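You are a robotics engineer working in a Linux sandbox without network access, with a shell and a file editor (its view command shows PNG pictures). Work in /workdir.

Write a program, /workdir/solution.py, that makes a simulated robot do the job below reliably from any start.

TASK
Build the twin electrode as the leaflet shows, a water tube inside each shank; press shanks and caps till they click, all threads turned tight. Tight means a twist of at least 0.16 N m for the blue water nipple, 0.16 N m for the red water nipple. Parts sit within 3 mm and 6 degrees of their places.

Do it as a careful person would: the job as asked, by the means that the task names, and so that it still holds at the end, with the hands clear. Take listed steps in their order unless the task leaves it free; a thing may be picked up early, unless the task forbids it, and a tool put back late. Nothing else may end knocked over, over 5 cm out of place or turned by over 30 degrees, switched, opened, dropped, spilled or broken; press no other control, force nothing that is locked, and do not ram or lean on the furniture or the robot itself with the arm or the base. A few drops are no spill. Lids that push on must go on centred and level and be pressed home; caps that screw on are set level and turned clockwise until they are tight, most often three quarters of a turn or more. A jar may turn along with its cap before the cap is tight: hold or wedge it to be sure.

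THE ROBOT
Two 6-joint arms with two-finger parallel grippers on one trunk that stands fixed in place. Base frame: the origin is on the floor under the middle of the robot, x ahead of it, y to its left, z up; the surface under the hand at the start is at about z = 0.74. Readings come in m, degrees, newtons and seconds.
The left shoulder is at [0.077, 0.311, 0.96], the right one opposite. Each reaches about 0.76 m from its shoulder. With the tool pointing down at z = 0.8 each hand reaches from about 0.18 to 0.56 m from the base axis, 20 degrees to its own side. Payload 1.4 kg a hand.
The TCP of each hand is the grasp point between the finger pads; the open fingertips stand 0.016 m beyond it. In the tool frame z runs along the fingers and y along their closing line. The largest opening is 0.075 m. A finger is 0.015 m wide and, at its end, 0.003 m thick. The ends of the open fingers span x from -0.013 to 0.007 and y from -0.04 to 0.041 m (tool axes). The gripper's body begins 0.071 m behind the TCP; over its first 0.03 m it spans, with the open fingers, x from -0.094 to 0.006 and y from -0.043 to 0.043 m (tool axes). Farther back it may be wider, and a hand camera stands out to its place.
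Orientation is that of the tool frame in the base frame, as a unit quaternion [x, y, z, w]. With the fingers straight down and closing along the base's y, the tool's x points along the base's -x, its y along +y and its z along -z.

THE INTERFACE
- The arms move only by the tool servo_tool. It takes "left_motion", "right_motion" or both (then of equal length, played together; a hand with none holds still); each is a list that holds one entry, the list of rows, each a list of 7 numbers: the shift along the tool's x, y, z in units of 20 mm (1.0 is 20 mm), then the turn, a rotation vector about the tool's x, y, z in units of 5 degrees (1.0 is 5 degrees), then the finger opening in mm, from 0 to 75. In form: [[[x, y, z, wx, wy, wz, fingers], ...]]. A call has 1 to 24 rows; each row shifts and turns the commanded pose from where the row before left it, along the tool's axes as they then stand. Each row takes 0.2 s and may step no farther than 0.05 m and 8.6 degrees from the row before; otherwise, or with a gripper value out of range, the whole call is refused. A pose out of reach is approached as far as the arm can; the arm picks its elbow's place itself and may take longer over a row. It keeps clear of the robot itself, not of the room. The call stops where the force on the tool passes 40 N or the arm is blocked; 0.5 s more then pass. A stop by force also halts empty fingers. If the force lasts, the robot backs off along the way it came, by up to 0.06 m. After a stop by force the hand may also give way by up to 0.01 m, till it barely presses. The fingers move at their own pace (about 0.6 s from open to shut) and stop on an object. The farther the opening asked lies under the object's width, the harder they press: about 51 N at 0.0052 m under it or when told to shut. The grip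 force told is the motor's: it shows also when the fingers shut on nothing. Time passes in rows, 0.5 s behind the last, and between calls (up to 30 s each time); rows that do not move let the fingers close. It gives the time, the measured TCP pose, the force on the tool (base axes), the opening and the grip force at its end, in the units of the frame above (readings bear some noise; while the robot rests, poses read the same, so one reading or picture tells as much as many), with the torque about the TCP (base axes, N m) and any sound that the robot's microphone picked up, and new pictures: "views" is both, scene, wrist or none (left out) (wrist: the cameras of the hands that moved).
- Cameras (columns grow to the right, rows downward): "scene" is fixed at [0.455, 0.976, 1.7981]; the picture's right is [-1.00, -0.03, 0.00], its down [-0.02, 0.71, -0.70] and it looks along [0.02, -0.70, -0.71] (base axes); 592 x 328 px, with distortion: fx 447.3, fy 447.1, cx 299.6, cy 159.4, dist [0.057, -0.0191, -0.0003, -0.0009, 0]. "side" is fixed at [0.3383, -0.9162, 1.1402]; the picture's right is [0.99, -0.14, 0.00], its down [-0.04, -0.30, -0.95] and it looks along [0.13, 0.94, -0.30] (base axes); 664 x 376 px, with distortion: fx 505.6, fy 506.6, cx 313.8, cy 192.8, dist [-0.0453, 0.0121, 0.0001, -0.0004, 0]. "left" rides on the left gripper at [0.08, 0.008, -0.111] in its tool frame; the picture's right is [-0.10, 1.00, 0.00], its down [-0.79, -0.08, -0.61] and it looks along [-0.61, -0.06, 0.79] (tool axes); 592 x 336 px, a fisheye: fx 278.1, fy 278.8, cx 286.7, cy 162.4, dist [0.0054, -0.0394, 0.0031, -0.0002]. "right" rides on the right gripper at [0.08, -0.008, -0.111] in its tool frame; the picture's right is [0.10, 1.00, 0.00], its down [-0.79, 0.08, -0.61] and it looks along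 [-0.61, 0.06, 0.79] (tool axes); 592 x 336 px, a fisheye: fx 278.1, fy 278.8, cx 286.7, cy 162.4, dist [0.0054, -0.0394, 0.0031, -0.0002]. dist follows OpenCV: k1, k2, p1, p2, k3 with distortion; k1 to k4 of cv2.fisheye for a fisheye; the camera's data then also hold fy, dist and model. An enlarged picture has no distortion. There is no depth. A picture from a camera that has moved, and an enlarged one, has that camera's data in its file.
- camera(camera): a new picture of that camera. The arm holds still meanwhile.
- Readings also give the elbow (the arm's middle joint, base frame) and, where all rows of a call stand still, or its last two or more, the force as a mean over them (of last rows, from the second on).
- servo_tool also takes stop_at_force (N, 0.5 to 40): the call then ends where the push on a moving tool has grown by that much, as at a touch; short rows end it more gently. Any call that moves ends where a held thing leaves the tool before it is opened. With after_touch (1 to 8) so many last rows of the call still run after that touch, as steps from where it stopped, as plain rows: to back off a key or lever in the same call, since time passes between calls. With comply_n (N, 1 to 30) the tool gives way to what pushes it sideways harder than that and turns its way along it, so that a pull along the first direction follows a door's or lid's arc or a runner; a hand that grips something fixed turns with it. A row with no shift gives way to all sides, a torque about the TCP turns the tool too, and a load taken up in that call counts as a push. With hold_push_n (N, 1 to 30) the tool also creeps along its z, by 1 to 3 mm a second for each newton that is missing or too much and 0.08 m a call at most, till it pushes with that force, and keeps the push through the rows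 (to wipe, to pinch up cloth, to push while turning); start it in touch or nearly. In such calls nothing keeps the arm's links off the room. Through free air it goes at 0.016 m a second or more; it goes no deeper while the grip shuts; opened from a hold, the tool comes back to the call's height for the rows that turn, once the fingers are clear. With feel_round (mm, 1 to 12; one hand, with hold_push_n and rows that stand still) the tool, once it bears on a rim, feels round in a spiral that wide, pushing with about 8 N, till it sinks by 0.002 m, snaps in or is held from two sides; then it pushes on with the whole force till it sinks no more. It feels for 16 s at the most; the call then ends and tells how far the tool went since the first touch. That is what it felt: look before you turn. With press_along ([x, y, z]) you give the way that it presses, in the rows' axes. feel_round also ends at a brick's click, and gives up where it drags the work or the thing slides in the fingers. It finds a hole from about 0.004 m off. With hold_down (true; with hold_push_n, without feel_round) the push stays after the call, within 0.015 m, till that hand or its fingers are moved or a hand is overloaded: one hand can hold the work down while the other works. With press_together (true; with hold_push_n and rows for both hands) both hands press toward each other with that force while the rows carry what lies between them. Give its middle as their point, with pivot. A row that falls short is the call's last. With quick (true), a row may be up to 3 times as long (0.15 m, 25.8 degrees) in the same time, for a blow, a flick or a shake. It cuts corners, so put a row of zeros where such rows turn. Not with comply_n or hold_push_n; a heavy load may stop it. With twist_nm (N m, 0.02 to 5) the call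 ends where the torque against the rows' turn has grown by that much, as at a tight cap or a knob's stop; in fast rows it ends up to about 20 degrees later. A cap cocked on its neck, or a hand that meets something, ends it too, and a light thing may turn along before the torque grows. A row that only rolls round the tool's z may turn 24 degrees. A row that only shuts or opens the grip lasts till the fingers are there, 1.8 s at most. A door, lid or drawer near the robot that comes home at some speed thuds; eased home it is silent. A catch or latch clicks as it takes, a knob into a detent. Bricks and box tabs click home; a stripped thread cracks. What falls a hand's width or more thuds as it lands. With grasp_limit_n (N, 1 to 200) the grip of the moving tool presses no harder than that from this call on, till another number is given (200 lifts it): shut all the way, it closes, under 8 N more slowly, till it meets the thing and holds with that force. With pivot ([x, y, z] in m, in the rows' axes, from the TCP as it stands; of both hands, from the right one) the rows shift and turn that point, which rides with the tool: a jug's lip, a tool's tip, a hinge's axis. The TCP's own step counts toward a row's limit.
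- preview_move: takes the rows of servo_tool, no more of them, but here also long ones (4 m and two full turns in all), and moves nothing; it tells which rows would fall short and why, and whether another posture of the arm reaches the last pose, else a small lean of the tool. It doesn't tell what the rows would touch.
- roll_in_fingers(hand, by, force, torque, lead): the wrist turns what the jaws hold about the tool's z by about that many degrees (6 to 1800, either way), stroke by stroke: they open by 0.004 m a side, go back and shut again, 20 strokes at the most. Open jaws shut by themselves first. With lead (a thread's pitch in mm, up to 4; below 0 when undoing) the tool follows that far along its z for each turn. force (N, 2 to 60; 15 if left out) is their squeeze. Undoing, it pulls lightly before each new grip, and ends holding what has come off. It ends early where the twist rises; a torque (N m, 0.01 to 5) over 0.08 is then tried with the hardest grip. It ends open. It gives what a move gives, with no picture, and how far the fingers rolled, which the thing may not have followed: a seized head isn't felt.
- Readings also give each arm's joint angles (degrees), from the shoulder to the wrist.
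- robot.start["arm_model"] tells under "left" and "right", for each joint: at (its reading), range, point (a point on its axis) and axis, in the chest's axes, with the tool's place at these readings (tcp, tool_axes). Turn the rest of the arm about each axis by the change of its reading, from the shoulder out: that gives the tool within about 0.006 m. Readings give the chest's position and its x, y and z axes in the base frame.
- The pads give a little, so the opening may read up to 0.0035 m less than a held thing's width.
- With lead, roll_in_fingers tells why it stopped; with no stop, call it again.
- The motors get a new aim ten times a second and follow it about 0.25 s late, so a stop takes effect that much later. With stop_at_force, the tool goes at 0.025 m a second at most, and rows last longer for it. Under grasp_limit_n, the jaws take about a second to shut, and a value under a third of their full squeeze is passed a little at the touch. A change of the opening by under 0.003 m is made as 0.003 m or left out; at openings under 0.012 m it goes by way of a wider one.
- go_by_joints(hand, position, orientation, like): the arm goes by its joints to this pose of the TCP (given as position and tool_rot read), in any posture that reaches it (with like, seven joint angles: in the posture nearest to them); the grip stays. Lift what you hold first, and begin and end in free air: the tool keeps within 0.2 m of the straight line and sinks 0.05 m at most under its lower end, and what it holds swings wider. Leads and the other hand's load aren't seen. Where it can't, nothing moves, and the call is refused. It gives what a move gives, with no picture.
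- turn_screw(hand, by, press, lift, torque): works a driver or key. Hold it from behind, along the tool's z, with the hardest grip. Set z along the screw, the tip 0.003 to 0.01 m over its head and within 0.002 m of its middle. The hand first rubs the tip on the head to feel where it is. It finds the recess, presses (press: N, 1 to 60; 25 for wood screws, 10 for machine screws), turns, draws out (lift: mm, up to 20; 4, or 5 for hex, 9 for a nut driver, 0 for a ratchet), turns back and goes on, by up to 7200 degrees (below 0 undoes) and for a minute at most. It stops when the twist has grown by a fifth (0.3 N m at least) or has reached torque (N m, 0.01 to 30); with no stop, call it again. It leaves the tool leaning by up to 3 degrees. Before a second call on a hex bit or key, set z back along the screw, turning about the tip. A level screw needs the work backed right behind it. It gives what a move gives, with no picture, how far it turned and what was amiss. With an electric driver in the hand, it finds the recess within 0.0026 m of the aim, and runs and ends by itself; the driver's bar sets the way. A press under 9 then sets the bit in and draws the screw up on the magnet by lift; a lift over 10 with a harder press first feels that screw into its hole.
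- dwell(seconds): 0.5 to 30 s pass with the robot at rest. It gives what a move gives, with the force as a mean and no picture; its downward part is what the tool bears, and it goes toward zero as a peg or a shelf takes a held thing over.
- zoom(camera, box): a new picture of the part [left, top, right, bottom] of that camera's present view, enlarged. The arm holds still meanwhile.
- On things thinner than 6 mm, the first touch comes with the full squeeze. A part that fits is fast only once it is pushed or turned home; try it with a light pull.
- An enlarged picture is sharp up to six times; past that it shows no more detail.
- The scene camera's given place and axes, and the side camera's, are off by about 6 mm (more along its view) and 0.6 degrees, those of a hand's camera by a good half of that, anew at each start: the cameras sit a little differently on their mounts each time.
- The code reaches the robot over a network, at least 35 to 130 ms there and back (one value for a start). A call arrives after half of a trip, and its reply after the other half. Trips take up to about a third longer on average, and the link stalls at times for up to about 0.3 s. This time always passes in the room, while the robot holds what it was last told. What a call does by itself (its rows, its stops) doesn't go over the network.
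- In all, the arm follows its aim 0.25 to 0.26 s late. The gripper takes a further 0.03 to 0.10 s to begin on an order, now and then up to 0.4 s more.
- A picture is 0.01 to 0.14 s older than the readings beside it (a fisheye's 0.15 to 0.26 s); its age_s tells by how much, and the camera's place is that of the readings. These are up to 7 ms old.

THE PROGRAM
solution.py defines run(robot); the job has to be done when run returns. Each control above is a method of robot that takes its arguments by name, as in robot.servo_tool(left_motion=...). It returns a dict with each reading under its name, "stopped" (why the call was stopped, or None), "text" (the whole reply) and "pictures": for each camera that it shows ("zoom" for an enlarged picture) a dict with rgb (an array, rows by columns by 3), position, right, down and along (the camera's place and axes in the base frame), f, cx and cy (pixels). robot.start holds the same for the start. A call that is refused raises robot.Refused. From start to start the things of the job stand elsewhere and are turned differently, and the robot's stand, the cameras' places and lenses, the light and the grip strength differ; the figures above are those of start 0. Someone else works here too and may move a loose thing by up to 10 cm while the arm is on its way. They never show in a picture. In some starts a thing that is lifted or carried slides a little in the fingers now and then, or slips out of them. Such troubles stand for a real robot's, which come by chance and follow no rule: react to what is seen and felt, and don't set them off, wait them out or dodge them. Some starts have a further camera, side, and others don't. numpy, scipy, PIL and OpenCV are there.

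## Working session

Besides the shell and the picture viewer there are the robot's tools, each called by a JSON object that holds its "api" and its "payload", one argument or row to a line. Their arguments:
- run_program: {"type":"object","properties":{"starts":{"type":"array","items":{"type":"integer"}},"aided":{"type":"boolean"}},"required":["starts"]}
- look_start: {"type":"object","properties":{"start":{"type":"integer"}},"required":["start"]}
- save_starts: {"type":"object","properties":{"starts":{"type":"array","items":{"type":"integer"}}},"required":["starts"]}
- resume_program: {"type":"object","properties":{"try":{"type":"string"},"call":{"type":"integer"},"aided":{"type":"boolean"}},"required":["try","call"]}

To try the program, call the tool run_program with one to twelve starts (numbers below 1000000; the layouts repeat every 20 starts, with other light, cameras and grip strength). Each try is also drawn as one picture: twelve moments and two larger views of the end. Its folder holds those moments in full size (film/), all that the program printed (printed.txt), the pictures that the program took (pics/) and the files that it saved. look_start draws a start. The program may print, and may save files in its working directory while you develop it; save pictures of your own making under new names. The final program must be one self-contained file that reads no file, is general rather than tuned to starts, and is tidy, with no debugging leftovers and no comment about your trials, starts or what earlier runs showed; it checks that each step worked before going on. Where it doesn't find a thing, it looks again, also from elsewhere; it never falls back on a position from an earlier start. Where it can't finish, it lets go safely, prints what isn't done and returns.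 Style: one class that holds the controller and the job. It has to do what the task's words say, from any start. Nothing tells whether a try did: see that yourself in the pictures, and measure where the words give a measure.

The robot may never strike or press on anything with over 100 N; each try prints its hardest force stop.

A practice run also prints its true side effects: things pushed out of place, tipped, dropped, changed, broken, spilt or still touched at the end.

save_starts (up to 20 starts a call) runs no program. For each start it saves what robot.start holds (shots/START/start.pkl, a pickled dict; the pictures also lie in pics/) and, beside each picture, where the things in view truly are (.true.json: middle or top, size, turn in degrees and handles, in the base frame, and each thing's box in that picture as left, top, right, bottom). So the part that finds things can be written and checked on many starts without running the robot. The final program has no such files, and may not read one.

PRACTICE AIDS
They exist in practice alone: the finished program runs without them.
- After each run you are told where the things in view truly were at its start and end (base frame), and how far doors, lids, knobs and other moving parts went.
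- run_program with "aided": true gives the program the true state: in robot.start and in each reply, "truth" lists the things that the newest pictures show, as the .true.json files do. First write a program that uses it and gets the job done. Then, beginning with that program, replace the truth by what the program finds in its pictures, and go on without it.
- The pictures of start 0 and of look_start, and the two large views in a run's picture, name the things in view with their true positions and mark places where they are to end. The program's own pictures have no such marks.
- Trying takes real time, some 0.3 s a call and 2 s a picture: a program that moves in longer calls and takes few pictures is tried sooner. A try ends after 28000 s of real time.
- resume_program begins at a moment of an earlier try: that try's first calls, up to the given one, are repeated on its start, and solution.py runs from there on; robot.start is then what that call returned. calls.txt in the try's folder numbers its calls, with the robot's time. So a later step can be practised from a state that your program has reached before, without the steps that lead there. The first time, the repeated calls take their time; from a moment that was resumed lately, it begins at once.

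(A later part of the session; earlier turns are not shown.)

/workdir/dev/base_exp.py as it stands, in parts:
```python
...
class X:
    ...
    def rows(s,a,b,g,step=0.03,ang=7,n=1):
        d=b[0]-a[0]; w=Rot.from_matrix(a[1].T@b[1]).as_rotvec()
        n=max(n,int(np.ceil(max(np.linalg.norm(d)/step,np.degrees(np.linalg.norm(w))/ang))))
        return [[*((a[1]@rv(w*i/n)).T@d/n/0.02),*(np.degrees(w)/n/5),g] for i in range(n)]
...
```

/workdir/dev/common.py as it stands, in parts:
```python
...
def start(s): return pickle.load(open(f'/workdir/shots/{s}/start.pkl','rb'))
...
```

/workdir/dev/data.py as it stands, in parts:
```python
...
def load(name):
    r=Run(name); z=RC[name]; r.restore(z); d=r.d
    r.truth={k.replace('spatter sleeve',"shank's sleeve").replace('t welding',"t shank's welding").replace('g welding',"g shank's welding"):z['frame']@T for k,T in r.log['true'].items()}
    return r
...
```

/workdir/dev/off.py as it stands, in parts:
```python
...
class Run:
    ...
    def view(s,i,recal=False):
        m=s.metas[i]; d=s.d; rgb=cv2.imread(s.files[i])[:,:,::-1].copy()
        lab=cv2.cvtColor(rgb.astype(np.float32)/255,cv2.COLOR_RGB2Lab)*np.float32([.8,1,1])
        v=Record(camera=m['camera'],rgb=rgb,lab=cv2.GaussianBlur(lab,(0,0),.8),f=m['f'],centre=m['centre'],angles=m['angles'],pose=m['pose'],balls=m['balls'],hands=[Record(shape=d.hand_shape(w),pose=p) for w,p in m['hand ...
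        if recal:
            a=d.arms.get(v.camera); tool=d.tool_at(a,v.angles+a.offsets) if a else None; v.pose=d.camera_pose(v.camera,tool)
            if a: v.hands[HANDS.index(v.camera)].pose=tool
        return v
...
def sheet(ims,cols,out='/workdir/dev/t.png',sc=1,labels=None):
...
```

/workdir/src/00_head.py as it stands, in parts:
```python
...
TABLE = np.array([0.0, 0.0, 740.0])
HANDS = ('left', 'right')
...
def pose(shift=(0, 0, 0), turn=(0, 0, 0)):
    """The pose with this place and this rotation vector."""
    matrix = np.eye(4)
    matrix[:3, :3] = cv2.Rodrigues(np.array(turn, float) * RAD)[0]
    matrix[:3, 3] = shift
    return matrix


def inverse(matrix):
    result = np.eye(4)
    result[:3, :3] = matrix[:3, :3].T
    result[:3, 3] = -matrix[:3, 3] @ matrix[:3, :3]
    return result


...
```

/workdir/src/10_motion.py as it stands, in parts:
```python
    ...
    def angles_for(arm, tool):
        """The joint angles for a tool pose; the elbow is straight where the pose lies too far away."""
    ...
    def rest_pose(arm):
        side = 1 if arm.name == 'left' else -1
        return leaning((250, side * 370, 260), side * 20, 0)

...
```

```bash
cd /workdir && cat src/30_find.py src/90_run.py dev/debug.py dev/tail_data.py dev/off.py dev/data.py dev/det.py dev/ed.py dev/build.py
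```

```text
    # ------------------------------------------------------------------ finding the loose things

    @staticmethod
    def colours(rgb):
        """For each colour of the job, how well each pixel fits it. The green table sets the white balance."""
        logs = np.log(cv2.GaussianBlur(rgb.astype(np.float32), (0, 0), 0.7) + 8)
        green = (logs[..., 1] > logs[..., 0] + 0.15) & (logs[..., 1] > logs[..., 2] + 0.03)
        logs -= np.median(logs[green], axis=0) if green.mean() > 0.03 else np.float32([4.65, 4.99, 4.79])
        tones = np.dstack([logs[..., 0] - logs[..., 1], logs[..., 2] - logs[..., 1], logs[..., 1]])
        return {name: sum(np.exp(-0.5 * (((tones - np.float32(mean)) / np.float32(spread)) ** 2).sum(2))
                          / np.float32(16 * np.prod(spread) * len(shades)) for mean, spread in shades)
                for name, shades in SHADES.items()}

    def paint(self, view, shape, place, canvas, corner=(0, 0), floor=0.0):
        """Fills what a shape covers in a view, each piece with its number from 1 on."""
        pieces = [apply(place, corners) for _, corners in shape.pieces]
        depths = [apply(inverse(view.pose), corners)[:, 2] for corners in pieces]
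        for index in np.argsort([-depth.mean() for depth in depths]):
            if depths[index].min() > 15:
                pixels = self.pixels(view, np.maximum(pieces[index], (-np.inf, -np.inf, floor))) - corner
                cv2.fillConvexPoly(canvas, cv2.convexHull(np.int32(pixels * 4)), int(index) + 1, shift=2)
        return canvas

    def evidence(self, view):
        """A reduced copy of a view, with maps of how much each pixel speaks for each colour of a loose thing."""
        height, width = view.rgb.shape[:2]
        middle = self.on_level(view, (width / 2, height / 2), 0)
        grain = min(np.linalg.norm(middle - view.pose[:3, 3]), 1500) / view.f
        scale = min(1.0, grain / 0.7)
        rgb = cv2.resize(view.rgb, None, fx=scale, fy=scale, interpolation=cv2.INTER_AREA)
        small = Record(pose=view.pose, f=view.f * scale, centre=(view.centre + 0.5) * scale - 0.5, grain=grain / scale)
        fits = self.colours(rgb)
        veiled, fixed = np.zeros((2, *rgb.shape[:2]), np.uint8)
        for hand in view.hands:
            self.paint(small, hand.shape, hand.pose, veiled)
        for ball in view.balls:
            depth = apply(inverse(view.pose), ball[:3])[2]
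            if depth > 2 * ball[3]:
                cv2.circle(veiled, np.int32(self.pixels(small, ball[:3])), int(ball[3] * small.f / depth), 1, -1)
        for thing in [self.holder, self.slab] + [part for part in self.parts if part.state != 'loose']:
            self.paint(small, thing.shape, thing.pose, fixed)
        small.veiled, small.fixed = (cv2.dilate(mask, np.ones((5, 5))) > 0 for mask in (veiled, fixed))
        small.table = fits['table'] > 0.5 * sum(fit for name, fit in fits.items() if name != 'table') + 0.01
        small.maps = {}
        for name, fit in fits.items():
            rival = fits['table'] + 0.15 * np.max([other for key, other in fits.items() if key != name], axis=0)
            weight = np.clip(np.log((fit + 0.02) / (rival + 0.02)), -1.5, 2.0)
            small.maps[name] = np.float32(np.where(small.veiled, 0, np.where(small.fixed, -0.1, weight)))
        return small

    @staticmethod
    def resting_pose(part, place, heading, tilt):
        """A part's pose on the table with its middle over a place, its axis swung by tilt toward heading."""
        turn = pose(turn=(0, 0, heading)) @ pose(turn=(0, tilt, 0))
        lowest = min(apply(turn, corners)[:, 2].min() for _, corners in part.shape.pieces)
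        return pose((*(place - apply(turn, part.shape.centre))[:2], -lowest)) @ turn

    def try_pose(self, small, part, place, slide, floor=0.0):
        """Slides a part's picture by up to slide pixels to where the colours speak for it most."""
        outline = self.pixels(small, apply(place, part.shape.skin))
        corner = np.floor(outline.min(0)).astype(int) - 1
        size = np.ceil(outline.max(0)).astype(int) + 2 - corner
        if size.max() > 500:
            return Record(score=0.0)
        labels = self.paint(small, part.shape, place, np.zeros(size[::-1], np.uint8), corner, floor)
        names = [colour for colour, _ in part.shape.pieces]
        shift = np.float32([[1, 0, slide[0] - corner[0]], [0, 1, slide[1] - corner[1]]])
        score = sum(cv2.matchTemplate(cv2.warpAffine(small.maps[name], shift, size + 2 * slide, flags=cv2.INTER_NEAREST),
                                      np.float32([0] + [n == name for n in names])[labels], cv2.TM_CCORR)
                    for name in sorted(set(names)))
        step = np.array(np.unravel_index(score.argmax(), score.shape))[::-1] - slide
        middle = apply(place, part.shape.centre)
        moved = self.on_level(small, self.pixels(small, middle) + step, middle[2]) - middle
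        return Record(part=part, pose=pose(moved) @ place, score=float(score.max()), floor=floor)

    def candidates(self, small, part, known):
        """The best pose of a part at each patch of its colour; known keeps what was worked out before."""
        patches = cv2.morphologyEx(np.uint8(small.maps[part.colour] > 0.7), cv2.MORPH_OPEN, np.ones((3, 3)))
        patches = cv2.morphologyEx(patches, cv2.MORPH_CLOSE, np.ones((3, 3)))
        for left, top, width, height, area in cv2.connectedComponentsWithStats(patches)[2][1:]:
            key = part.model, left, top, width, height, area
            if key not in known:
                known[key] = Record(score=0.0)
                place = self.on_level(small, (left + width / 2, top + height / 2), part.width / 2)
                pixel = np.linalg.norm(place - small.pose[:3, 3]) / small.f
                around = np.s_[max(0, top - 10):top + height + 10, max(0, left - 10):left + width + 10]
                if (0.08 < area * pixel ** 2 / part.area < 8 and small.table[around].mean() > 0.08
                        and min(np.linalg.norm(place - shoulder) for shoulder in SHOULDERS.values()) < 850):
                    slide = np.int32(np.maximum((width, height), part.shape.radius / pixel) * 0.55)
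                    step = min(15, round(400 / part.shape.radius))
                    poses = [self.resting_pose(part, place, heading, tilt) for tilt in part.tilts
                             for heading in range(0, 360 if tilt else 180 if part.kind == 'block' else 1, step)]
                    known[key] = max((self.try_pose(small, part, at, slide) for at in poses), key=lambda f: f.score)
            yield known[key]

    def detect(self, view):
        """The loose things in a view: always the one that explains most of what is still unexplained."""
        small = self.evidence(view)
        models = {part.model: part for part in self.blocks + self.parts if part.state == 'loose'}
        found, known = [], {}
        for _ in range(20):
            options = [option for part in models.values() for option in self.candidates(small, part, known)]
            best = max(options, key=lambda option: option.score, default=None)
            if best is None or best.score * small.grain ** 2 < 60:
                break
            covered = self.judge(small, best)
            best.score = 0.0
            if best.quality and best.part.kind == 'block':
                foot = best.pose @ pose((0, 0, 4))
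                tubes = [self.try_pose(small, part, foot, np.int32([3, 3]), 21) for part in models.values()
                         if part.kind == 'tube']
                tube = max(tubes, key=lambda option: option.score, default=None)
                if tube and tube.score * small.grain ** 2 > 60:
                    covered |= self.judge(small, tube)
                    tube.pose, tube.quality = foot, min(tube.whole, best.quality)
                    found.append(tube)
            if best.plausible:
                found.append(best)
                small.fixed |= covered
                for weights in small.maps.values():
                    weights[covered] = -0.1
        return [item for item in found if item.quality > 0], small

    def judge(self, small, option):
        """Rates a pose by how well it is filled, set off from the table and in full view; returns what it covers."""
        margin = 30
        size = np.add(small.table.shape, 2 * margin)
        labels = self.paint(small, option.part.shape, option.pose, np.zeros(size, np.uint8), (-margin, -margin),
                            option.floor)
        distance = cv2.distanceTransform(np.uint8(labels == 0), cv2.DIST_L2, 3) * small.grain
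        open_view, table, fixed = (np.pad(mask, margin) for mask in (~small.veiled, small.table, small.fixed))
        body, rim = labels > 0, (distance > 2.5) & (distance < 7)
        shown = (body & open_view & ~fixed).sum()
        filled = option.score / max(shown, 1)
        apart = (rim & table).sum() / max((rim & open_view & ~fixed).sum(), 1)
        option.whole = float(open_view[distance < 3].mean() > 0.97)
        option.plausible = filled > 0.6 and apart > 0.55
        option.quality = option.plausible * option.whole * min(filled, 1.5) * (shown / body.sum()) ** 2
        return (distance < 2.5)[margin:-margin, margin:-margin]


def run(robot):
    TwinElectrode(robot).build()
import pickle, time, traceback
np.set_printoptions(precision=1, suppress=True, linewidth=200)
def r1(x,n=1): return np.round(np.asarray(x,float),n).tolist()
class Spy:
    def __init__(s,robot,dbg): s._r=robot; s._d=dbg; s.start=robot.start; s.Refused=robot.Refused; s.n=0
    def __getattr__(s,name):
        f=getattr(s._r,name)
        def call(**k):
            r=f(**k); s.n+=1; d=s._d
            if r.get('truth'): d.take_truth(r['truth'])
            d.calls.append((s.n,name,k,{a:b for a,b in r.items() if a!='pictures'}))
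            return r
        return call
class Debug(TwinElectrode):
    def __init__(s,robot):
        s.calls=[]; s.metas=[]; s.true={}; s.notes=[]; s.t0=time.time(); s.c0=time.process_time()
        super().__init__(Spy(robot,s))
        s.take_truth(robot.start.get('truth',[]))
    def take_truth(s,things):
        if isinstance(things,dict): things=things.get('things',[])
        for t in things:
            c=np.array(t['centre'])*1000-TABLE; L=t['size'][2]*1000
            T=pose(c,(0,0,t['yaw']))@pose(turn=(0,t.get('tilt',0),0))@pose((0,0,-L/2)); name=t['name']
            if name in('spatter sleeve','welding cap'):
                name="shank's "+name.replace('spatter ',''); ks=[k for k in s.true if k.endswith(name)]; d=[np.linalg.norm(s.true[k].c-c) for k in ks]
                if len(ks)<2 and (not ks or d[0]>20): name=('long ','short ')[len(ks)]+name
                else: name=ks[int(np.argmin(d))]
            s.true[name]=Record(pose=T,c=c,raw=t,n=s.robot.n if hasattr(s,'robot') else 0)
    def say(s,*a): print('[%d t%.0f]'%(s.robot.n,s.reply['time']),*a,flush=True)
    def note(s,*a): s.notes.append('[%d t%.0f] '%(s.robot.n,s.reply['time'])+' '.join(str(x) for x in a))
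    def view_of(s,name,picture):
        v=super().view_of(name,picture); v.n=s.robot.n
        s.metas.append(dict(n=v.n,camera=name,f=v.f,centre=v.centre,pose=v.pose,angles=v.angles,given=s.given_pose(picture),tag=getattr(s,'tag',''),
            hands=[(s.arms[h].width,k.pose) for h,k in zip(HANDS,v.hands)],balls=v.balls,holder=s.holder.pose,
            parts={p.name:(p.state,p.pose) for p in s.parts},blocks=[b.pose for b in s.blocks],true={k:(t.pose,t.n) for k,t in s.true.items()}))
        return v
    def use_truth(s):
        s.blocks=[Record(name=k,shape=solid([('dark',box((-25,25),(-75,75),(0,21),4))],spacing=3),pose=pose(t.c*(1,1,0),(0,0,t.raw['yaw']))) for k,t in s.true.items() if k.endswith('block')]
        for p in s.parts:
            if p.name in s.true and p.state=='loose': p.pose=s.true[p.name].pose
    def state(s):
        return dict(holder=s.holder.pose,offsets={h:a.offsets for h,a in s.arms.items()},errors={n:c.error for n,c in s.cameras.items()},mounts={n:c.mount for n,c in s.cameras.items()},
                    sightings=s.sightings,parts={p.name:(p.state,p.pose) for p in s.parts},blocks=[b.pose for b in s.blocks])
    def dump(s):
        pickle.dump(dict(calls=s.calls,metas=s.metas,state=s.state(),true={k:t.pose for k,t in s.true.items()}),open('log.pkl','wb')); open('notes.txt','w').write('\n'.join(s.notes)+'\n')
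        print('real %.0f s, cpu %.0f s, sim %.0f s, calls %d, pics %d'%(time.time()-s.t0,time.process_time()-s.c0,s.reply['time'],s.robot.n,len(s.metas)))
def run(robot):
    d=Test(robot)
    try: d.main()
    except Exception: print(traceback.format_exc()[-900:])
    d.dump()
class Test(Debug):
    def main(s):
        try: print('reads files:',len(open('/workdir/NOTES.md').read()))
        except Exception as e: print('no file',e)
        for a in s.arms.values(): s.rest(a)
        s.tag='holder'; s.find_holder(); s.sight_holder('scene',10)
        s.tag='scene'
        for x,y in itertools.product((-140,130),(-390,-130,130,390)): s.look('scene',apply(s.holder.pose,(x,y,0)),150)
        s.use_truth()
        for a in s.arms.values():
            s.tag='cal'; s.calibrate_arm(a)
        s.say('shares',r1([g.share for g in s.sightings],2),'holder',r1(s.holder.pose[:2,3]),r1(turn_of(s.holder.pose)[2]))
        s.use_truth(); rng=np.random.default_rng(1)
        for a in s.arms.values():
            s.note(a.name,r1(a.offsets),r1(s.cameras[a.name].error,2))
            ps=[p for p in s.parts if p.pose is not None and np.linalg.norm(p.pose[:3,3]-SHOULDERS[a.name])<=np.linalg.norm(p.pose[:3,3]-SHOULDERS[s.other(a).name])]
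            ps.sort(key=lambda p:s.outward(a,p.pose[:3,3]))
            for p in ps:
                c=apply(p.pose,p.shape.centre); s.tag='close '+p.name
                for dip,dist in itertools.product((30,45,60,70) if p.kind!='tube' else (50,60,70),(250,300,360)):
                    tool=s.viewpoint(a,c,s.outward(a,c)+rng.uniform(-20,20),dip,dist)
                    if s.slack(a,tool)>2 and tool[2,3]>100 and s.clearance(s.obstacles(a),tool,75,arm=a)>25:
                        s.travel(a,tool); s.grip(a,75); s.look(a.name,c,90); break
            s.rest(a)
"""offline access to a run: rebuilds the controller and its views"""
import sys,pickle,glob,types,time,numpy as np,cv2,os
sys.path.insert(0,'/workdir/dev'); import build
S=types.ModuleType('S'); exec(compile(build.text()+'\n'+open('/workdir/dev/debug.py').read(),'S','exec'),S.__dict__)
globals().update({k:v for k,v in S.__dict__.items() if not k.startswith('__')})
def fake(st):
    r=types.SimpleNamespace(start=pickle.load(open(f'/workdir/shots/{st%20}/start.pkl','rb')),Refused=Exception); return S.Debug(r)
class Run:
    def __init__(s,name):
        s.dir=f'/workdir/runs/{name}/'; s.log=pickle.load(open(s.dir+'log.pkl','rb')); s.metas=s.log['metas']; s.st=int(name.split('start')[1]); s.d=fake(s.st); s.restore(s.log['state'])
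        s.files=sorted(glob.glob(s.dir+'pics/*_zoom.png'),key=lambda f:int(os.path.basename(f).split('_')[0]))[-len(s.metas):]
    def restore(s,z):
        d=s.d; d.holder.pose=z['holder']
        for h,a in d.arms.items(): a.offsets=z['offsets'][h]
        for n,c in d.cameras.items():
            if n in z['errors']: c.error=z['errors'][n]; c.mount=z['mounts'][n]
    def view(s,i,recal=False):
        m=s.metas[i]; d=s.d; rgb=cv2.imread(s.files[i])[:,:,::-1].copy()
        lab=cv2.cvtColor(rgb.astype(np.float32)/255,cv2.COLOR_RGB2Lab)*np.float32([.8,1,1])
        v=Record(camera=m['camera'],rgb=rgb,lab=cv2.GaussianBlur(lab,(0,0),.8),f=m['f'],centre=m['centre'],angles=m['angles'],pose=m['pose'],balls=m['balls'],hands=[Record(shape=d.hand_shape(w),pose=p) for w,p in m['hands']],n=m['n'],meta=m)
        if recal:
            a=d.arms.get(v.camera); tool=d.tool_at(a,v.angles+a.offsets) if a else None; v.pose=d.camera_pose(v.camera,tool)
            if a: v.hands[HANDS.index(v.camera)].pose=tool
        return v
def dots(im,px,col,r=.8):
    for u in px:
        if np.abs(u).max()<1e4: cv2.circle(im,(int(u[0]*16),int(u[1]*16)),int(r*16),col,-1,cv2.LINE_AA,4)
def overlay(d,v,things,cols=((0,255,255),(255,0,255),(255,255,0)),im=None):
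    im=v.rgb[:,:,::-1].copy() if im is None else im
    for k,t in enumerate(things): dots(im,d.edges(v,t)[1],cols[min(k,len(cols)-1)])
    return im
def sheet(ims,cols,out='/workdir/dev/t.png',sc=1,labels=None):
    ims=[cv2.resize(i,None,fx=sc,fy=sc,interpolation=cv2.INTER_AREA) if sc!=1 else i for i in ims]
    H=max(i.shape[0] for i in ims); W=max(i.shape[1] for i in ims); o=np.zeros((H*((len(ims)+cols-1)//cols),W*cols,3),np.uint8)
    for k,i in enumerate(ims):
        i=np.ascontiguousarray(i)
        if labels: cv2.putText(i,str(labels[k]),(3,14),0,.45,(0,255,255),1)
        o[k//cols*H:k//cols*H+i.shape[0],k%cols*W:k%cols*W+i.shape[1]]=i
    cv2.imwrite(out,o)
from off import *
RC=pickle.load(open('/workdir/dev/recal.pkl','rb')); RUNS=list(RC)
BLOCK=solid([('black',box((-25,25),(-75,75),(0,21),4))],spacing=3); BLOCK.sharp=BLOCK.piece>=0
def load(name):
    r=Run(name); z=RC[name]; r.restore(z); d=r.d
    r.truth={k.replace('spatter sleeve',"shank's sleeve").replace('t welding',"t shank's welding").replace('g welding',"g shank's welding"):z['frame']@T for k,T in r.log['true'].items()}
    return r
def with_truth(r):
    d=r.d
    for p in d.parts: p.pose=r.truth.get(p.name)
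    d.blocks=[Record(name=k,shape=BLOCK,pose=T) for k,T in r.truth.items() if k.endswith('block')]
from data import *
def axis_err(a,b): return np.degrees(np.arccos(np.clip(a[:3,2]@b[:3,2],-1,1)))
def check(name):
    r=load(name); d=r.d; bad=[]; stat=[]; seen=set(); t0=time.time(); n=0
    model=lambda k:'block' if k.endswith('block') else [p for p in d.parts if p.name==k][0].model
    T={k:t for k,t in r.truth.items() if k!='leaflet'}
    for i,m in enumerate(r.metas):
        if m['tag']=='holder': continue
        v=r.view(i,True); found,small=d.detect(v); n+=1; msg=[]; hit=set()
        for f in found:
            c=apply(f.pose,f.part.shape.centre); ks=[(np.linalg.norm(apply(t,f.part.shape.centre)-c),k) for k,t in T.items() if model(k)==f.part.model]; e,k=min(ks) if ks else (999,None)
            a=axis_err(f.pose,T[k]) if k else 0
            if e>15 or a>30: msg.append('%s %s e%.0f a%.0f q%.2f'%('FALSE' if e>15 else 'turn',f.part.model,e,a,f.quality))
            else: stat.append((m['tag'][:3],f.part.kind,e,a,f.quality))
            if e<15: hit.add(k)
            if e<15 and not m['tag'].startswith('close'): seen.add(k)
        if m['tag'].startswith('close'):
            k=m['tag'][6:].replace('spatter sleeve',"shank's sleeve").replace('t welding',"t shank's welding").replace('g welding',"g shank's welding")
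            if k not in hit: msg.append('MISS '+k)
        if msg:
            im=v.rgb[:,:,::-1].copy()
            for f in found: dots(im,d.edges(v,Record(shape=f.part.shape,pose=f.pose))[1],(255,0,255))
            bad.append((im,'%s %d %s'%(name[9:],i,'; '.join(msg))))
    print(name,'%.1fs/view'%((time.time()-t0)/n),'unseen:',[k for k in T if k not in seen],flush=True)
    return bad,stat
if __name__=='__main__':
    import multiprocessing as mp; cv2.setNumThreads(1)
    out=mp.Pool(2).map(check,RUNS[int(sys.argv[1]):int(sys.argv[2])]); bad=sum((o[0] for o in out),[]); stat=sum((o[1] for o in out),[])
    pickle.dump(bad,open('bad.pkl','wb')); print(len(bad),'bad views;',len(stat),'good'); print(' | '.join(b[1] for b in bad)[:2500])
    for k in sorted({s[1] for s in stat}): print(k,np.percentile([s[2:] for s in stat if s[1]==k and s[0]=='clo'],[50,90],axis=0).tolist() and np.percentile([s[2:] for s in stat if s[1]==k and s[0]=='clo'],[10,50,90],axis=0).T.round(1).tolist())
    if bad: sheet([cv2.resize(b[0],None,fx=.65,fy=.65,interpolation=cv2.INTER_AREA) for b in bad[:20]],5,labels=[b[1] for b in bad])
import re
def sub(f,a,b):
    f='/workdir/'+f; s=open(f).read(); assert s.count(a)==1,(f,a[:60],s.count(a)); open(f,'w').write(s.replace(a,b))
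def method(f,name,new):
    """replace a whole method (with its decorator)"""
    f='/workdir/'+f; s=open(f).read(); m=re.search(r'(    @staticmethod\n)?    def %s\(.*?(?=\n    (def |@|# ---)|\Z)'%name,s,re.S); assert m,name
    open(f,'w').write(s[:m.start()]+(new.strip('\n')+'\n' if new.strip() else '')+s[m.end()+(0 if new.strip() else 1):]+('\n' if m.end()==len(s) else ''))
"""python3 dev/build.py [tail]  -> solution.py (with a dev tail) or the final text"""
import sys,glob
def text(tail=None):
    s=''.join(open(f).read() for f in sorted(glob.glob('/workdir/src/*.py')))
    if tail: s+='\n\n'+open('/workdir/dev/debug.py').read()+'\n\n'+open(f'/workdir/dev/tail_{tail}.py').read()
    return s
if __name__=='__main__':
    s=text(sys.argv[1] if len(sys.argv)>1 else None); compile(s,'solution.py','exec'); open('/workdir/solution.py','w').write(s); print(len(s.splitlines()),'lines')
```

```bash
cd /workdir && ls start0/pics shots/0 shots/0/pics && cat shots/0/pics/000_scene.true.json | python3 -c "
import json,sys
d=json.load(sys.stdin)
for t in (d if isinstance(d,list) else d.get('things',d)): print(t)
"
```

```text
shots/0:
pics
start.pkl

shots/0/pics:
000_left.json
000_left.png
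000_left.true.json
000_right.json
000_right.png
000_right.true.json
000_scene.json
000_scene.png
000_scene.true.json
000_side.json
000_side.png
000_side.true.json

start0/pics:
000_left.json
000_left.png
000_right.json
000_right.png
000_scene.json
000_scene.png
000_side.json
000_side.png
{'name': 'long water tube', 'centre': [0.417, 0.211, 0.791], 'size': [0.008, 0.008, 0.094], 'yaw': -100.0, 'tilt': 0, 'foot_top_z': [0.744, 0.838], 'box': [319, 209, 323, 228]}
{'name': 'spatter sleeve', 'centre': [0.367, 0.345, 0.752], 'size': [0.03, 0.028, 0.024], 'yaw': -39.0, 'tilt': 0, 'foot_top_z': [0.74, 0.764], 'box': [333, 263, 345, 279]}
{'name': 'short water tube', 'centre': [0.601, -0.274, 0.779], 'size': [0.008, 0.008, 0.07], 'yaw': -83.0, 'tilt': 0, 'foot_top_z': [0.744, 0.814], 'box': [268, 104, 271, 116]}
{'name': 'spatter sleeve', 'centre': [0.44, -0.18, 0.752], 'size': [0.03, 0.028, 0.024], 'yaw': -46.0, 'tilt': 0, 'foot_top_z': [0.74, 0.764], 'box': [310, 131, 319, 141]}
{'name': 'long shank', 'centre': [0.651, 0.148, 0.752], 'size': [0.025, 0.029, 0.098], 'yaw': 164.0, 'tilt': 92, 'foot_top_z': [0.737, 0.766], 'box': [225, 201, 257, 215]}
{'name': 'welding cap', 'centre': [0.633, 0.402, 0.748], 'size': [0.016, 0.016, 0.02], 'yaw': 121.0, 'tilt': 90, 'foot_top_z': [0.74, 0.756], 'box': [231, 283, 239, 292]}
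{'name': 'blue water nipple', 'centre': [0.567, 0.334, 0.753], 'size': [0.026, 0.026, 0.04], 'yaw': -104.0, 'tilt': 90, 'foot_top_z': [0.74, 0.766], 'box': [257, 258, 269, 272]}
{'name': 'blue dust cap', 'centre': [0.498, 0.275, 0.75], 'size': [0.018, 0.018, 0.02], 'yaw': -81.0, 'tilt': 0, 'foot_top_z': [0.74, 0.76], 'box': [287, 243, 294, 252]}
{'name': 'short shank', 'centre': [0.517, -0.164, 0.752], 'size': [0.025, 0.029, 0.074], 'yaw': 148.0, 'tilt': 94, 'foot_top_z': [0.737, 0.767], 'box': [281, 132, 301, 144]}
{'name': 'welding cap', 'centre': [0.556, -0.353, 0.748], 'size': [0.016, 0.016, 0.02], 'yaw': -149.0, 'tilt': 90, 'foot_top_z': [0.74, 0.756], 'box': [280, 103, 286, 108]}
{'name': 'red water nipple', 'centre': [0.669, -0.158, 0.753], 'size': [0.026, 0.026, 0.04], 'yaw': -173.0, 'tilt': 90, 'foot_top_z': [0.74, 0.766], 'box': [241, 134, 253, 142]}
{'name': 'red dust cap', 'centre': [0.346, -0.24, 0.75], 'size': [0.018, 0.018, 0.02], 'yaw': -51.0, 'tilt': 0, 'foot_top_z': [0.74, 0.76], 'box': [338, 123, 343, 130]}
{'name': 'long shank block', 'centre': [0.417, 0.211, 0.75], 'size': [0.05, 0.15, 0.021], 'yaw': -100.0, 'tilt': 0, 'foot_top_z': [0.74, 0.761], 'box': [293, 216, 345, 243]}
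```

View /workdir/start0/pics/000_scene.png

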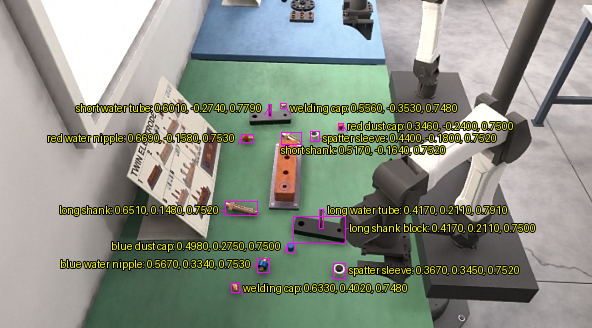

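```bash
cd /workdir/dev && export OMP_NUM_THREADS=1 OPENBLAS_NUM_THREADS=1 && python3 -c "
from data import *
print(RUNS)
r=load(RUNS[0]); ims=[];lab=[]
for i,m in enumerate(r.metas):
    if m['tag'].startswith('close'):
        v=r.view(i); ims.append(v.rgb[:,:,::-1]); lab.append(m['tag'][6:])
print(ims[0].shape)
sheet(ims,4,labels=lab)
"; ls /workdir/pics | head
```

```text
['007_start0', '007_start2', '008_start21', '008_start24', '008_start25', '008_start26', '008_start29', '008_start30', '008_start33', '008_start34', '008_start35', '008_start38']
(592, 592, 3)
```

View /workdir/dev/t.png

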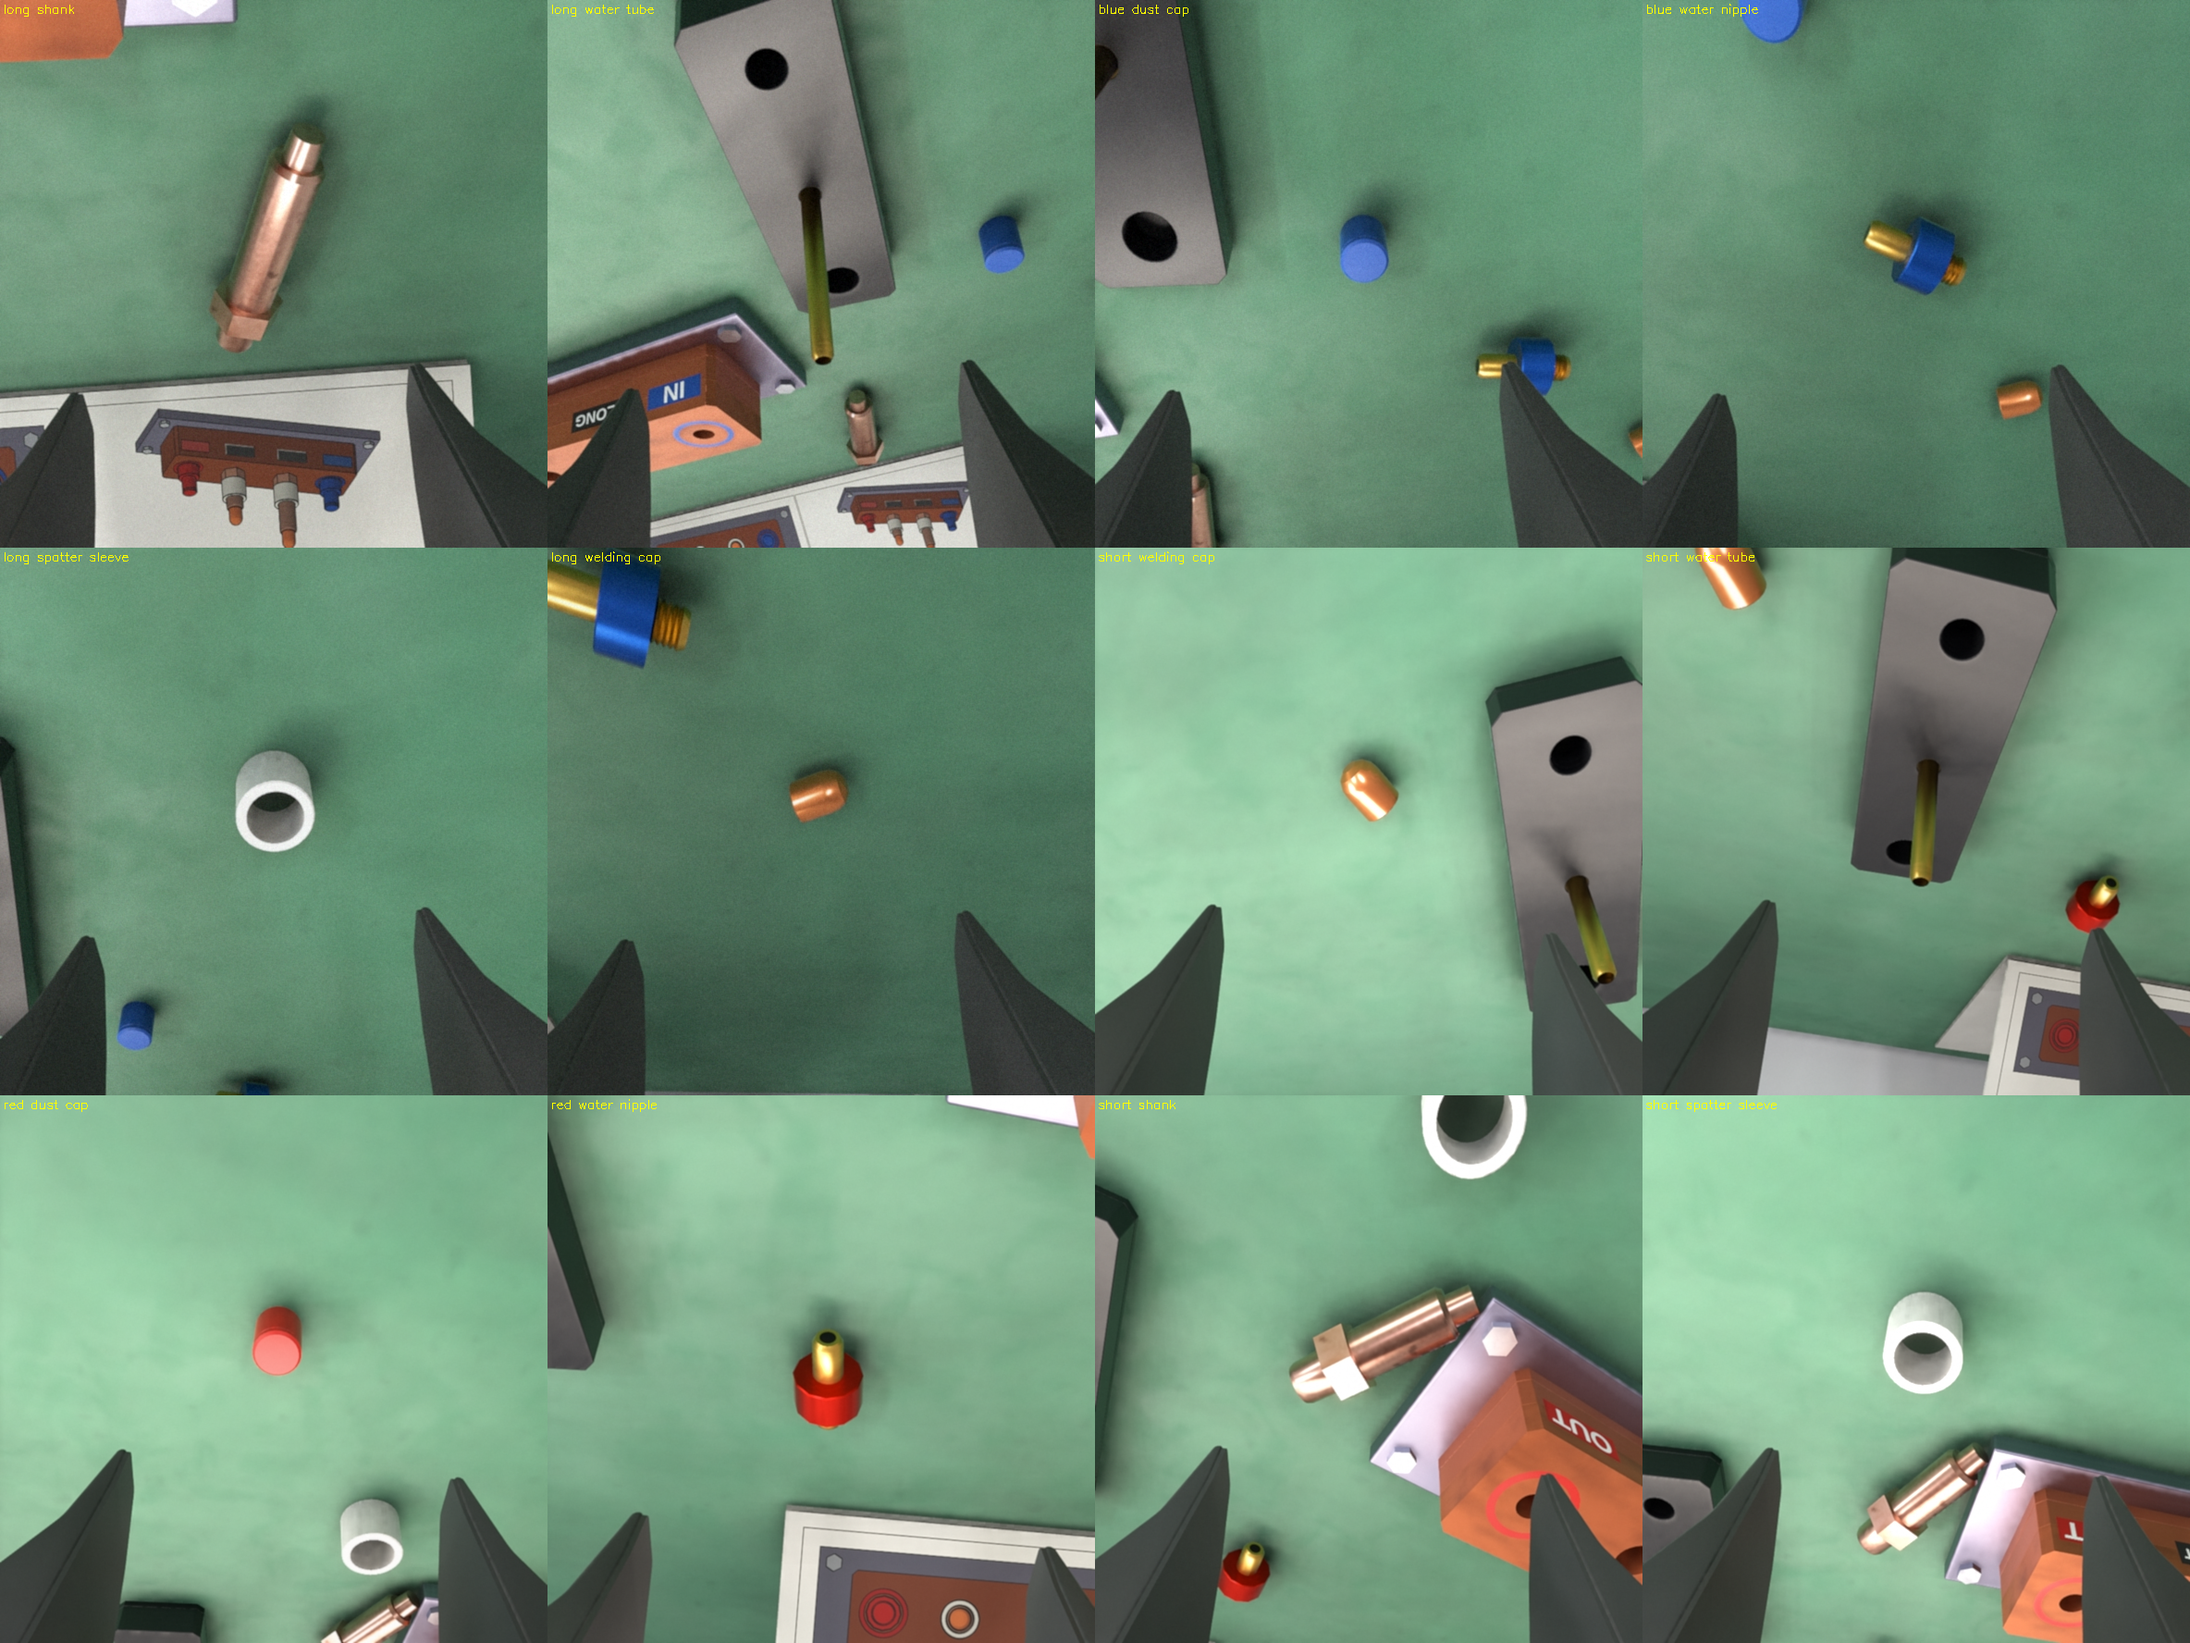

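```bash
cd /workdir/dev && export OMP_NUM_THREADS=1 OPENBLAS_NUM_THREADS=1 && cat > fric.py <<'E'
from data import *
import matplotlib
E
python3 -c "import matplotlib; print(matplotlib.__version__)"; cat > fric.py <<'E'
from data import *
def rd(rep,n):
    T=pose(np.multiply(rep[n+'_position'],1000)-TABLE); T[:3,:3]=Rotation.from_quat(rep[n+'_tool_rot']).as_matrix(); return T
for name in RUNS[:2]:
    r=load(name); d=r.d; st=pickle.load(open(f'/workdir/shots/{r.st}/start.pkl','rb'))
    for h in HANDS:
        a=d.arms[h]; C=rd(st,h); rows=[]; q0=d.angles_for(a,C); sg=np.zeros(6); pend=False
        for n,fn,k,rep in r.log['calls']:
            if fn=='servo_tool' and h+'_motion' in k:
                mv=False
                for row in k[h+'_motion'][0]:
                    C=C@pose(np.multiply(row[:3],20),np.multiply(row[3:6],5)); q=d.angles_for(a,C); dq=q-q0; sg=np.where(abs(dq)>.15,np.sign(dq),sg); q0=q; mv|=abs(dq).max()>.01
                e=d.angles_for(a,rd(rep,h))-q0
                if mv: e1=e
                else: rows.append(np.r_[sg,e,e-e1,q0])
        R=np.array(rows); print(name,h,len(R))
        for j in range(6):
            p=R[:,j]>0; print('  J%d  up %.2f±%.2f  down %.2f±%.2f   creep %.2f'%(j,R[p,6+j].mean(),R[p,6+j].std(),R[~p,6+j].mean(),R[~p,6+j].std(),abs(R[:,12+j]).mean()))
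print({k:v for k,v in rep.items()}); print([ (n,fn) for n,fn,k,rep in r.log['calls'][:5]])
E
python3 fric.py; head -8 /workdir/runs/007_start2/calls.txt | cut -c1-200; python3 -c "
import pickle
L=pickle.load(open('/workdir/runs/007_start2/log.pkl','rb'))
print([c[3]['text'] for c in L['calls'] if c[1]=='servo_tool'][5][:1500])"
```

```text
007_start0 left 12
  J0  up -0.06±0.15  down 0.16±0.09   creep 0.04
  J1  up -0.26±0.23  down 0.36±0.20   creep 0.06
  J2  up -0.22±0.20  down 0.21±0.45   creep 0.15
  J3  up -0.19±0.38  down 0.14±0.17   creep 0.13
  J4  up -0.31±0.34  down 0.34±0.17   creep 0.08
  J5  up -0.33±0.13  down 0.26±0.14   creep 0.08
007_start0 right 12
  J0  up -0.10±0.12  down 0.23±0.07   creep 0.06
  J1  up -0.58±0.27  down 0.33±0.25   creep 0.06
  J2  up -0.05±0.28  down 0.69±0.36   creep 0.09
  J3  up -0.35±0.33  down -0.00±0.24   creep 0.11
  J4  up -0.19±0.15  down 0.18±0.16   creep 0.05
  J5  up -0.07±0.19  down 0.28±0.09   creep 0.04
007_start2 left 18
  J0  up -1.44±1.60  down -0.32±1.10   creep 0.07
  J1  up 0.42±1.17  down 1.03±1.05   creep 0.08
  J2  up -1.03±1.35  down -1.44±2.32   creep 0.07
  J3  up 0.58±0.96  down -0.00±0.38   creep 0.06
  J4  up -0.45±0.30  down 0.23±0.17   creep 0.04
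  J5  up -0.92±0.82  down -0.43±1.23   creep 0.06
007_start2 right 5
  J0  up -8.94±7.30  down 41.68±0.00   creep 0.07
  J1  up 3.19±2.87  down 14.23±12.29   creep 0.15
  J2  up -22.76±18.75  down -7.09±6.35   creep 0.28
  J3  up 1.34±3.00  down 12.32±8.54   creep 0.19
  J4  up -2.40±2.21  down 4.63±4.57   creep 0.06
  J5  up -0.95±4.10  down 4.63±4.93   creep 0.12
{'stopped': None, 'text': "time: 95.9\nleft_position: [0.2488, 0.3756, 1.0093]\nleft_tool_rot: [-0.161, 0.986, 0.011, -0.032]\nleft_ft_force: [-0.4, -0.8, -0.6]\nleft_mean force: [-1.06, -0.19, -0.53]\nleft_moment: [-0.02, -0.01, 0.01]\nleft_width: 0.075\nleft_grasp_force: 0.0\nleft_joint angles: [-20.0, -2.2, 0.0, 100.7, 84.8, 91.9, -1.3]\nleft_elbow: [0.0689, 0.303, 1.2239]\nright_position: [0.4056, -0.1834, 1.0519]\nright_tool_rot: [-0.091, 0.986, -0.074, 0.116]\nright_ft_force: [2.0, 1.2, 0.4]\nright_mean force: [1.47, 0.84, 0.42]\nright_moment: [0.03, -0.01, -0.03]\nright_width: 0.075\nright_grasp_force: 0.0\nright_joint angles: [22.7, 24.4, 0.0, 57.5, 87.7, 102.0, 11.1]\nright_elbow: [0.179, -0.2499, 1.1999]\nright joints allow a turn about the tool's z of: [110.0, -130.0]\nchest position: [0.0, 0.0, 0.96]\nchest axes: [[1.0, 0.0, 0.0], [0.0, 1.0, 0.0], [0.0, 0.0, 1.0]]", 'time': 95.9, 'left_position': [0.2488, 0.3756, 1.0093], 'left_tool_rot': [-0.161, 0.986, 0.011, -0.032], 'left_ft_force': [-0.4, -0.8, -0.6], 'left_mean force': [-1.06, -0.19, -0.53], 'left_moment': [-0.02, -0.01, 0.01], 'left_width': 0.075, 'left_grasp_force': 0.0, 'left_joint angles': [-20.0, -2.2, 0.0, 100.7, 84.8, 91.9, -1.3], 'left_elbow': [0.0689, 0.303, 1.2239], 'right_position': [0.4056, -0.1834, 1.0519], 'right_tool_rot': [-0.091, 0.986, -0.074, 0.116], 'right_ft_force': [2.0, 1.2, 0.4], 'right_mean force': [1.47, 0.84, 0.42],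 'right_moment': [0.03, -0.01, -0.03], 'right_width': 0.075, 'right_grasp_force': 0.0, 'right_joint angles': [22.7, 24.4, 0.0, 57.5, 87.7, 102.0, 11.1], 'right_elbow': [0.179, -0.2499, 1.1999], "right joints allow a turn about the tool's z of": [110.0, -130.0], 'chest position': [0.0, 0.0, 0.96], 'chest axes': [[1.0, 0.0, 0.0], [0.0, 1.0, 0.0], [0.0, 0.0, 1.0]], 'truth': [{'name': 'long water tube', 'centre': [0.278, 0.653, 0.791], 'size': [0.008, 0.008, 0.094], 'yaw': -46.0, 'tilt': 0, 'foot_top_z': [0.744, 0.838]}, {'name': 'spatter sleeve', 'centre': [0.072, 0.698, 0.752], 'size': [0.03, 0.028, 0.024], 'yaw': 38.0, 'tilt': 0, 'foot_top_z': [0.74, 0.764]}, {'name': 'short water tube', 'centre': [0.507, 0.205, 0.779], 'size': [0.008, 0.008, 0.07], 'yaw': -18.0, 'tilt': 0, 'foot_top_z': [0.744, 0.814]}, {'name': 'spatter sleeve', 'centre': [0.323, 0.248, 0.752], 'size': [0.03, 0.028, 0.024], 'yaw': 15.0, 'tilt': 0, 'foot_top_z': [0.74, 0.764]}, {'name': 'long shank', 'centre': [0.48, 0.422, 0.752], 'size': [0.025, 0.029, 0.098], 'yaw': -39.0, 'tilt': 92, 'foot_top_z': [0.737, 0.766]}, {'name': 'welding cap', 'centre': [0.201, 0.546, 0.748], 'size': [0.016, 0.016, 0.02], 'yaw': 121.0, 'tilt': 90, 'foot_top_z': [0.74, 0.756]}, {'name': 'blue water nipple', 'centre': [0.451, 0.547, 0.753], 'size': [0.026, 0.026, 0.04], 'yaw': 152.0, 'tilt': 90, 'foot_top_z': [0.74, 0.766]}, {'name': 'blue dust cap', 'centre': [0.037, 0.501, 0.75], 'size': [0.018, 0.018, 0.02], 'yaw': 145.0, 'tilt': 0, 'foot_top_z': [0.74, 0.76]}, {'name': 'short shank', 'centre': [0.654, 0.298, 0.752], 'size': [0.025, 0.029, 0.074], 'yaw': 51.0, 'tilt': 94, 'foot_top_z': [0.737, 0.767]}, {'name': 'welding cap', 'centre': [0.632, 0.199, 0.748], 'size': [0.016, 0.016, 0.02], 'yaw': -154.0, 'tilt': 90, 'foot_top_z':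 [0.74, 0.756]}, {'name': 'red water nipple', 'centre': [0.253, 0.353, 0.753], 'size': [0.026, 0.026, 0.04], 'yaw': -126.0, 'tilt': 90, 'foot_top_z': [0.735, 0.771]}, {'name': 'red dust cap', 'centre': [0.423, 0.29, 0.75], 'size': [0.018, 0.018, 0.02], 'yaw': 134.0, 'tilt': 0, 'foot_top_z': [0.74, 0.76]}, {'name': 'long shank block', 'centre': [0.278, 0.653, 0.75], 'size': [0.05, 0.15, 0.021], 'yaw': -46.0, 'tilt': 0, 'foot_top_z': [0.74, 0.761]}, {'name': 'short shank block', 'centre': [0.507, 0.205, 0.75], 'size': [0.05, 0.15, 0.021], 'yaw': -18.0, 'tilt': 0, 'foot_top_z': [0.74, 0.761]}]}
[(1, 'servo_tool'), (2, 'servo_tool'), (3, 'zoom'), (4, 'zoom'), (5, 'zoom')]
1 1.9 s servo_tool
2 5.6 s servo_tool
3 5.7 s zoom
4 6.2 s zoom
5 6.3 s zoom
6 6.6 s zoom
7 6.9 s zoom
8 7.0 s zoom
time: 13.4
left_position: [0.3255, 0.3769, 0.916]
left_tool_rot: [-0.506, 0.849, 0.104, 0.11]
left_ft_force: [-2.1, 0.3, -0.4]
left_mean force: [-1.31, -0.05, -0.39]
left_moment: [-0.02, 0.0, 0.01]
left_width: 0.075
left_grasp_force: 0.0
left_joint angles: [-13.6, 1.0, 0.0, 117.3, 52.9, 105.1, 46.8]
left_elbow: [0.084, 0.306, 1.2239]
right_position: [0.2501, -0.369, 0.9998]
right_tool_rot: [0.175, 0.985, -0.001, -0.001]
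right_ft_force: [0.9, 0.1, -0.3]
right_mean force: [1.28, 0.09, 0.49]
right_moment: [0.03, 0.0, -0.05]
right_width: 0.075
right_grasp_force: 0.1
right_joint angles: [-19.9, -5.4, 0.0, 105.2, 80.3, 90.1, 0.2]
right_elbow: [0.0559, -0.2979, 1.2231]
left joints allow a turn about the tool's z of: [180.0, -70.0]
chest position: [0.0, 0.0, 0.96]
chest axes: [[1.0, 0.0, 0.0], [0.0, 1.0, 0.0], [0.0, 0.0, 1.0]]Traceback (most recent call last):
  File "<string>", line 1, in <module>
    import matplotlib; print(matplotlib.__version__)
    ^^^^^^^^^^^^^^^^^
ModuleNotFoundError: No module named 'matplotlib'
```

```bash
cd /workdir/dev && export OMP_NUM_THREADS=1 OPENBLAS_NUM_THREADS=1 && cat > fric.py <<'E'
from data import *
def rd(rep,n):
    T=pose(np.multiply(rep[n+'_position'],1000)-TABLE); T[:3,:3]=Rotation.from_quat(rep[n+'_tool_rot']).as_matrix(); return T
for name in RUNS:
    r=load(name); d=r.d
    for h in HANDS:
        a=d.arms[h]; C=None; out=[]
        for n,fn,k,rep in r.log['calls']:
            if fn=='servo_tool' and h+'_motion' in k:
                if C is None:
                    C=d.rest_pose(a); continue
                for row in k[h+'_motion'][0]: C=C@pose(np.multiply(row[:3],20),np.multiply(row[3:6],5))
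                m=inverse(C)@rd(rep,h); e=np.linalg.norm(m[:3,3])
                first=rep['text'].split('time:')[0]+rep['text'].split('chest axes')[1].split(']]')[1]
                if rep['stopped'] or first.strip(): print(name,h,n,rep['stopped'],repr(first[:400])); 
                if rep['stopped']: C=rd(rep,h)
                out.append(e)
        print(name,h,np.percentile(out,[50,100]),end=' | ')
    print()
E
python3 fric.py | cut -c1-500
```

```text
007_start0 left [1.6 2.7] | 007_start0 right [2.2 3.7] | 
007_start2 left [ 2.8 22.8] | 007_start2 right [141.5 248.2] | 
008_start21 left [2.  3.4] | 008_start21 right [ 2.8 12.7] | 
008_start24 left [2.5 4.3] | 008_start24 right [2.4 4.2] | 
008_start25 left [60.  89.6] | 008_start25 right [2.3 4.5] | 
008_start26 left [1.9 3.1] | 008_start26 right [2.4 5.5] | 
008_start29 left [2.  4.1] | 008_start29 right [1.9 4.3] | 
008_start30 left [2.3 3.2] | 008_start30 right [2.3 3.4] | 
008_start33 left [63.4 91.3] | 008_start33 right [2.5 4.7] | 
008_start34 left [40.7 89.1] | 008_start34 right [3.  5.4] | 
008_start35 left [2.6 5. ] | 008_start35 right [3.2 4.5] | 
008_start38 left [2.2 3.8] | 008_start38 right [2.3 4. ] | 
```

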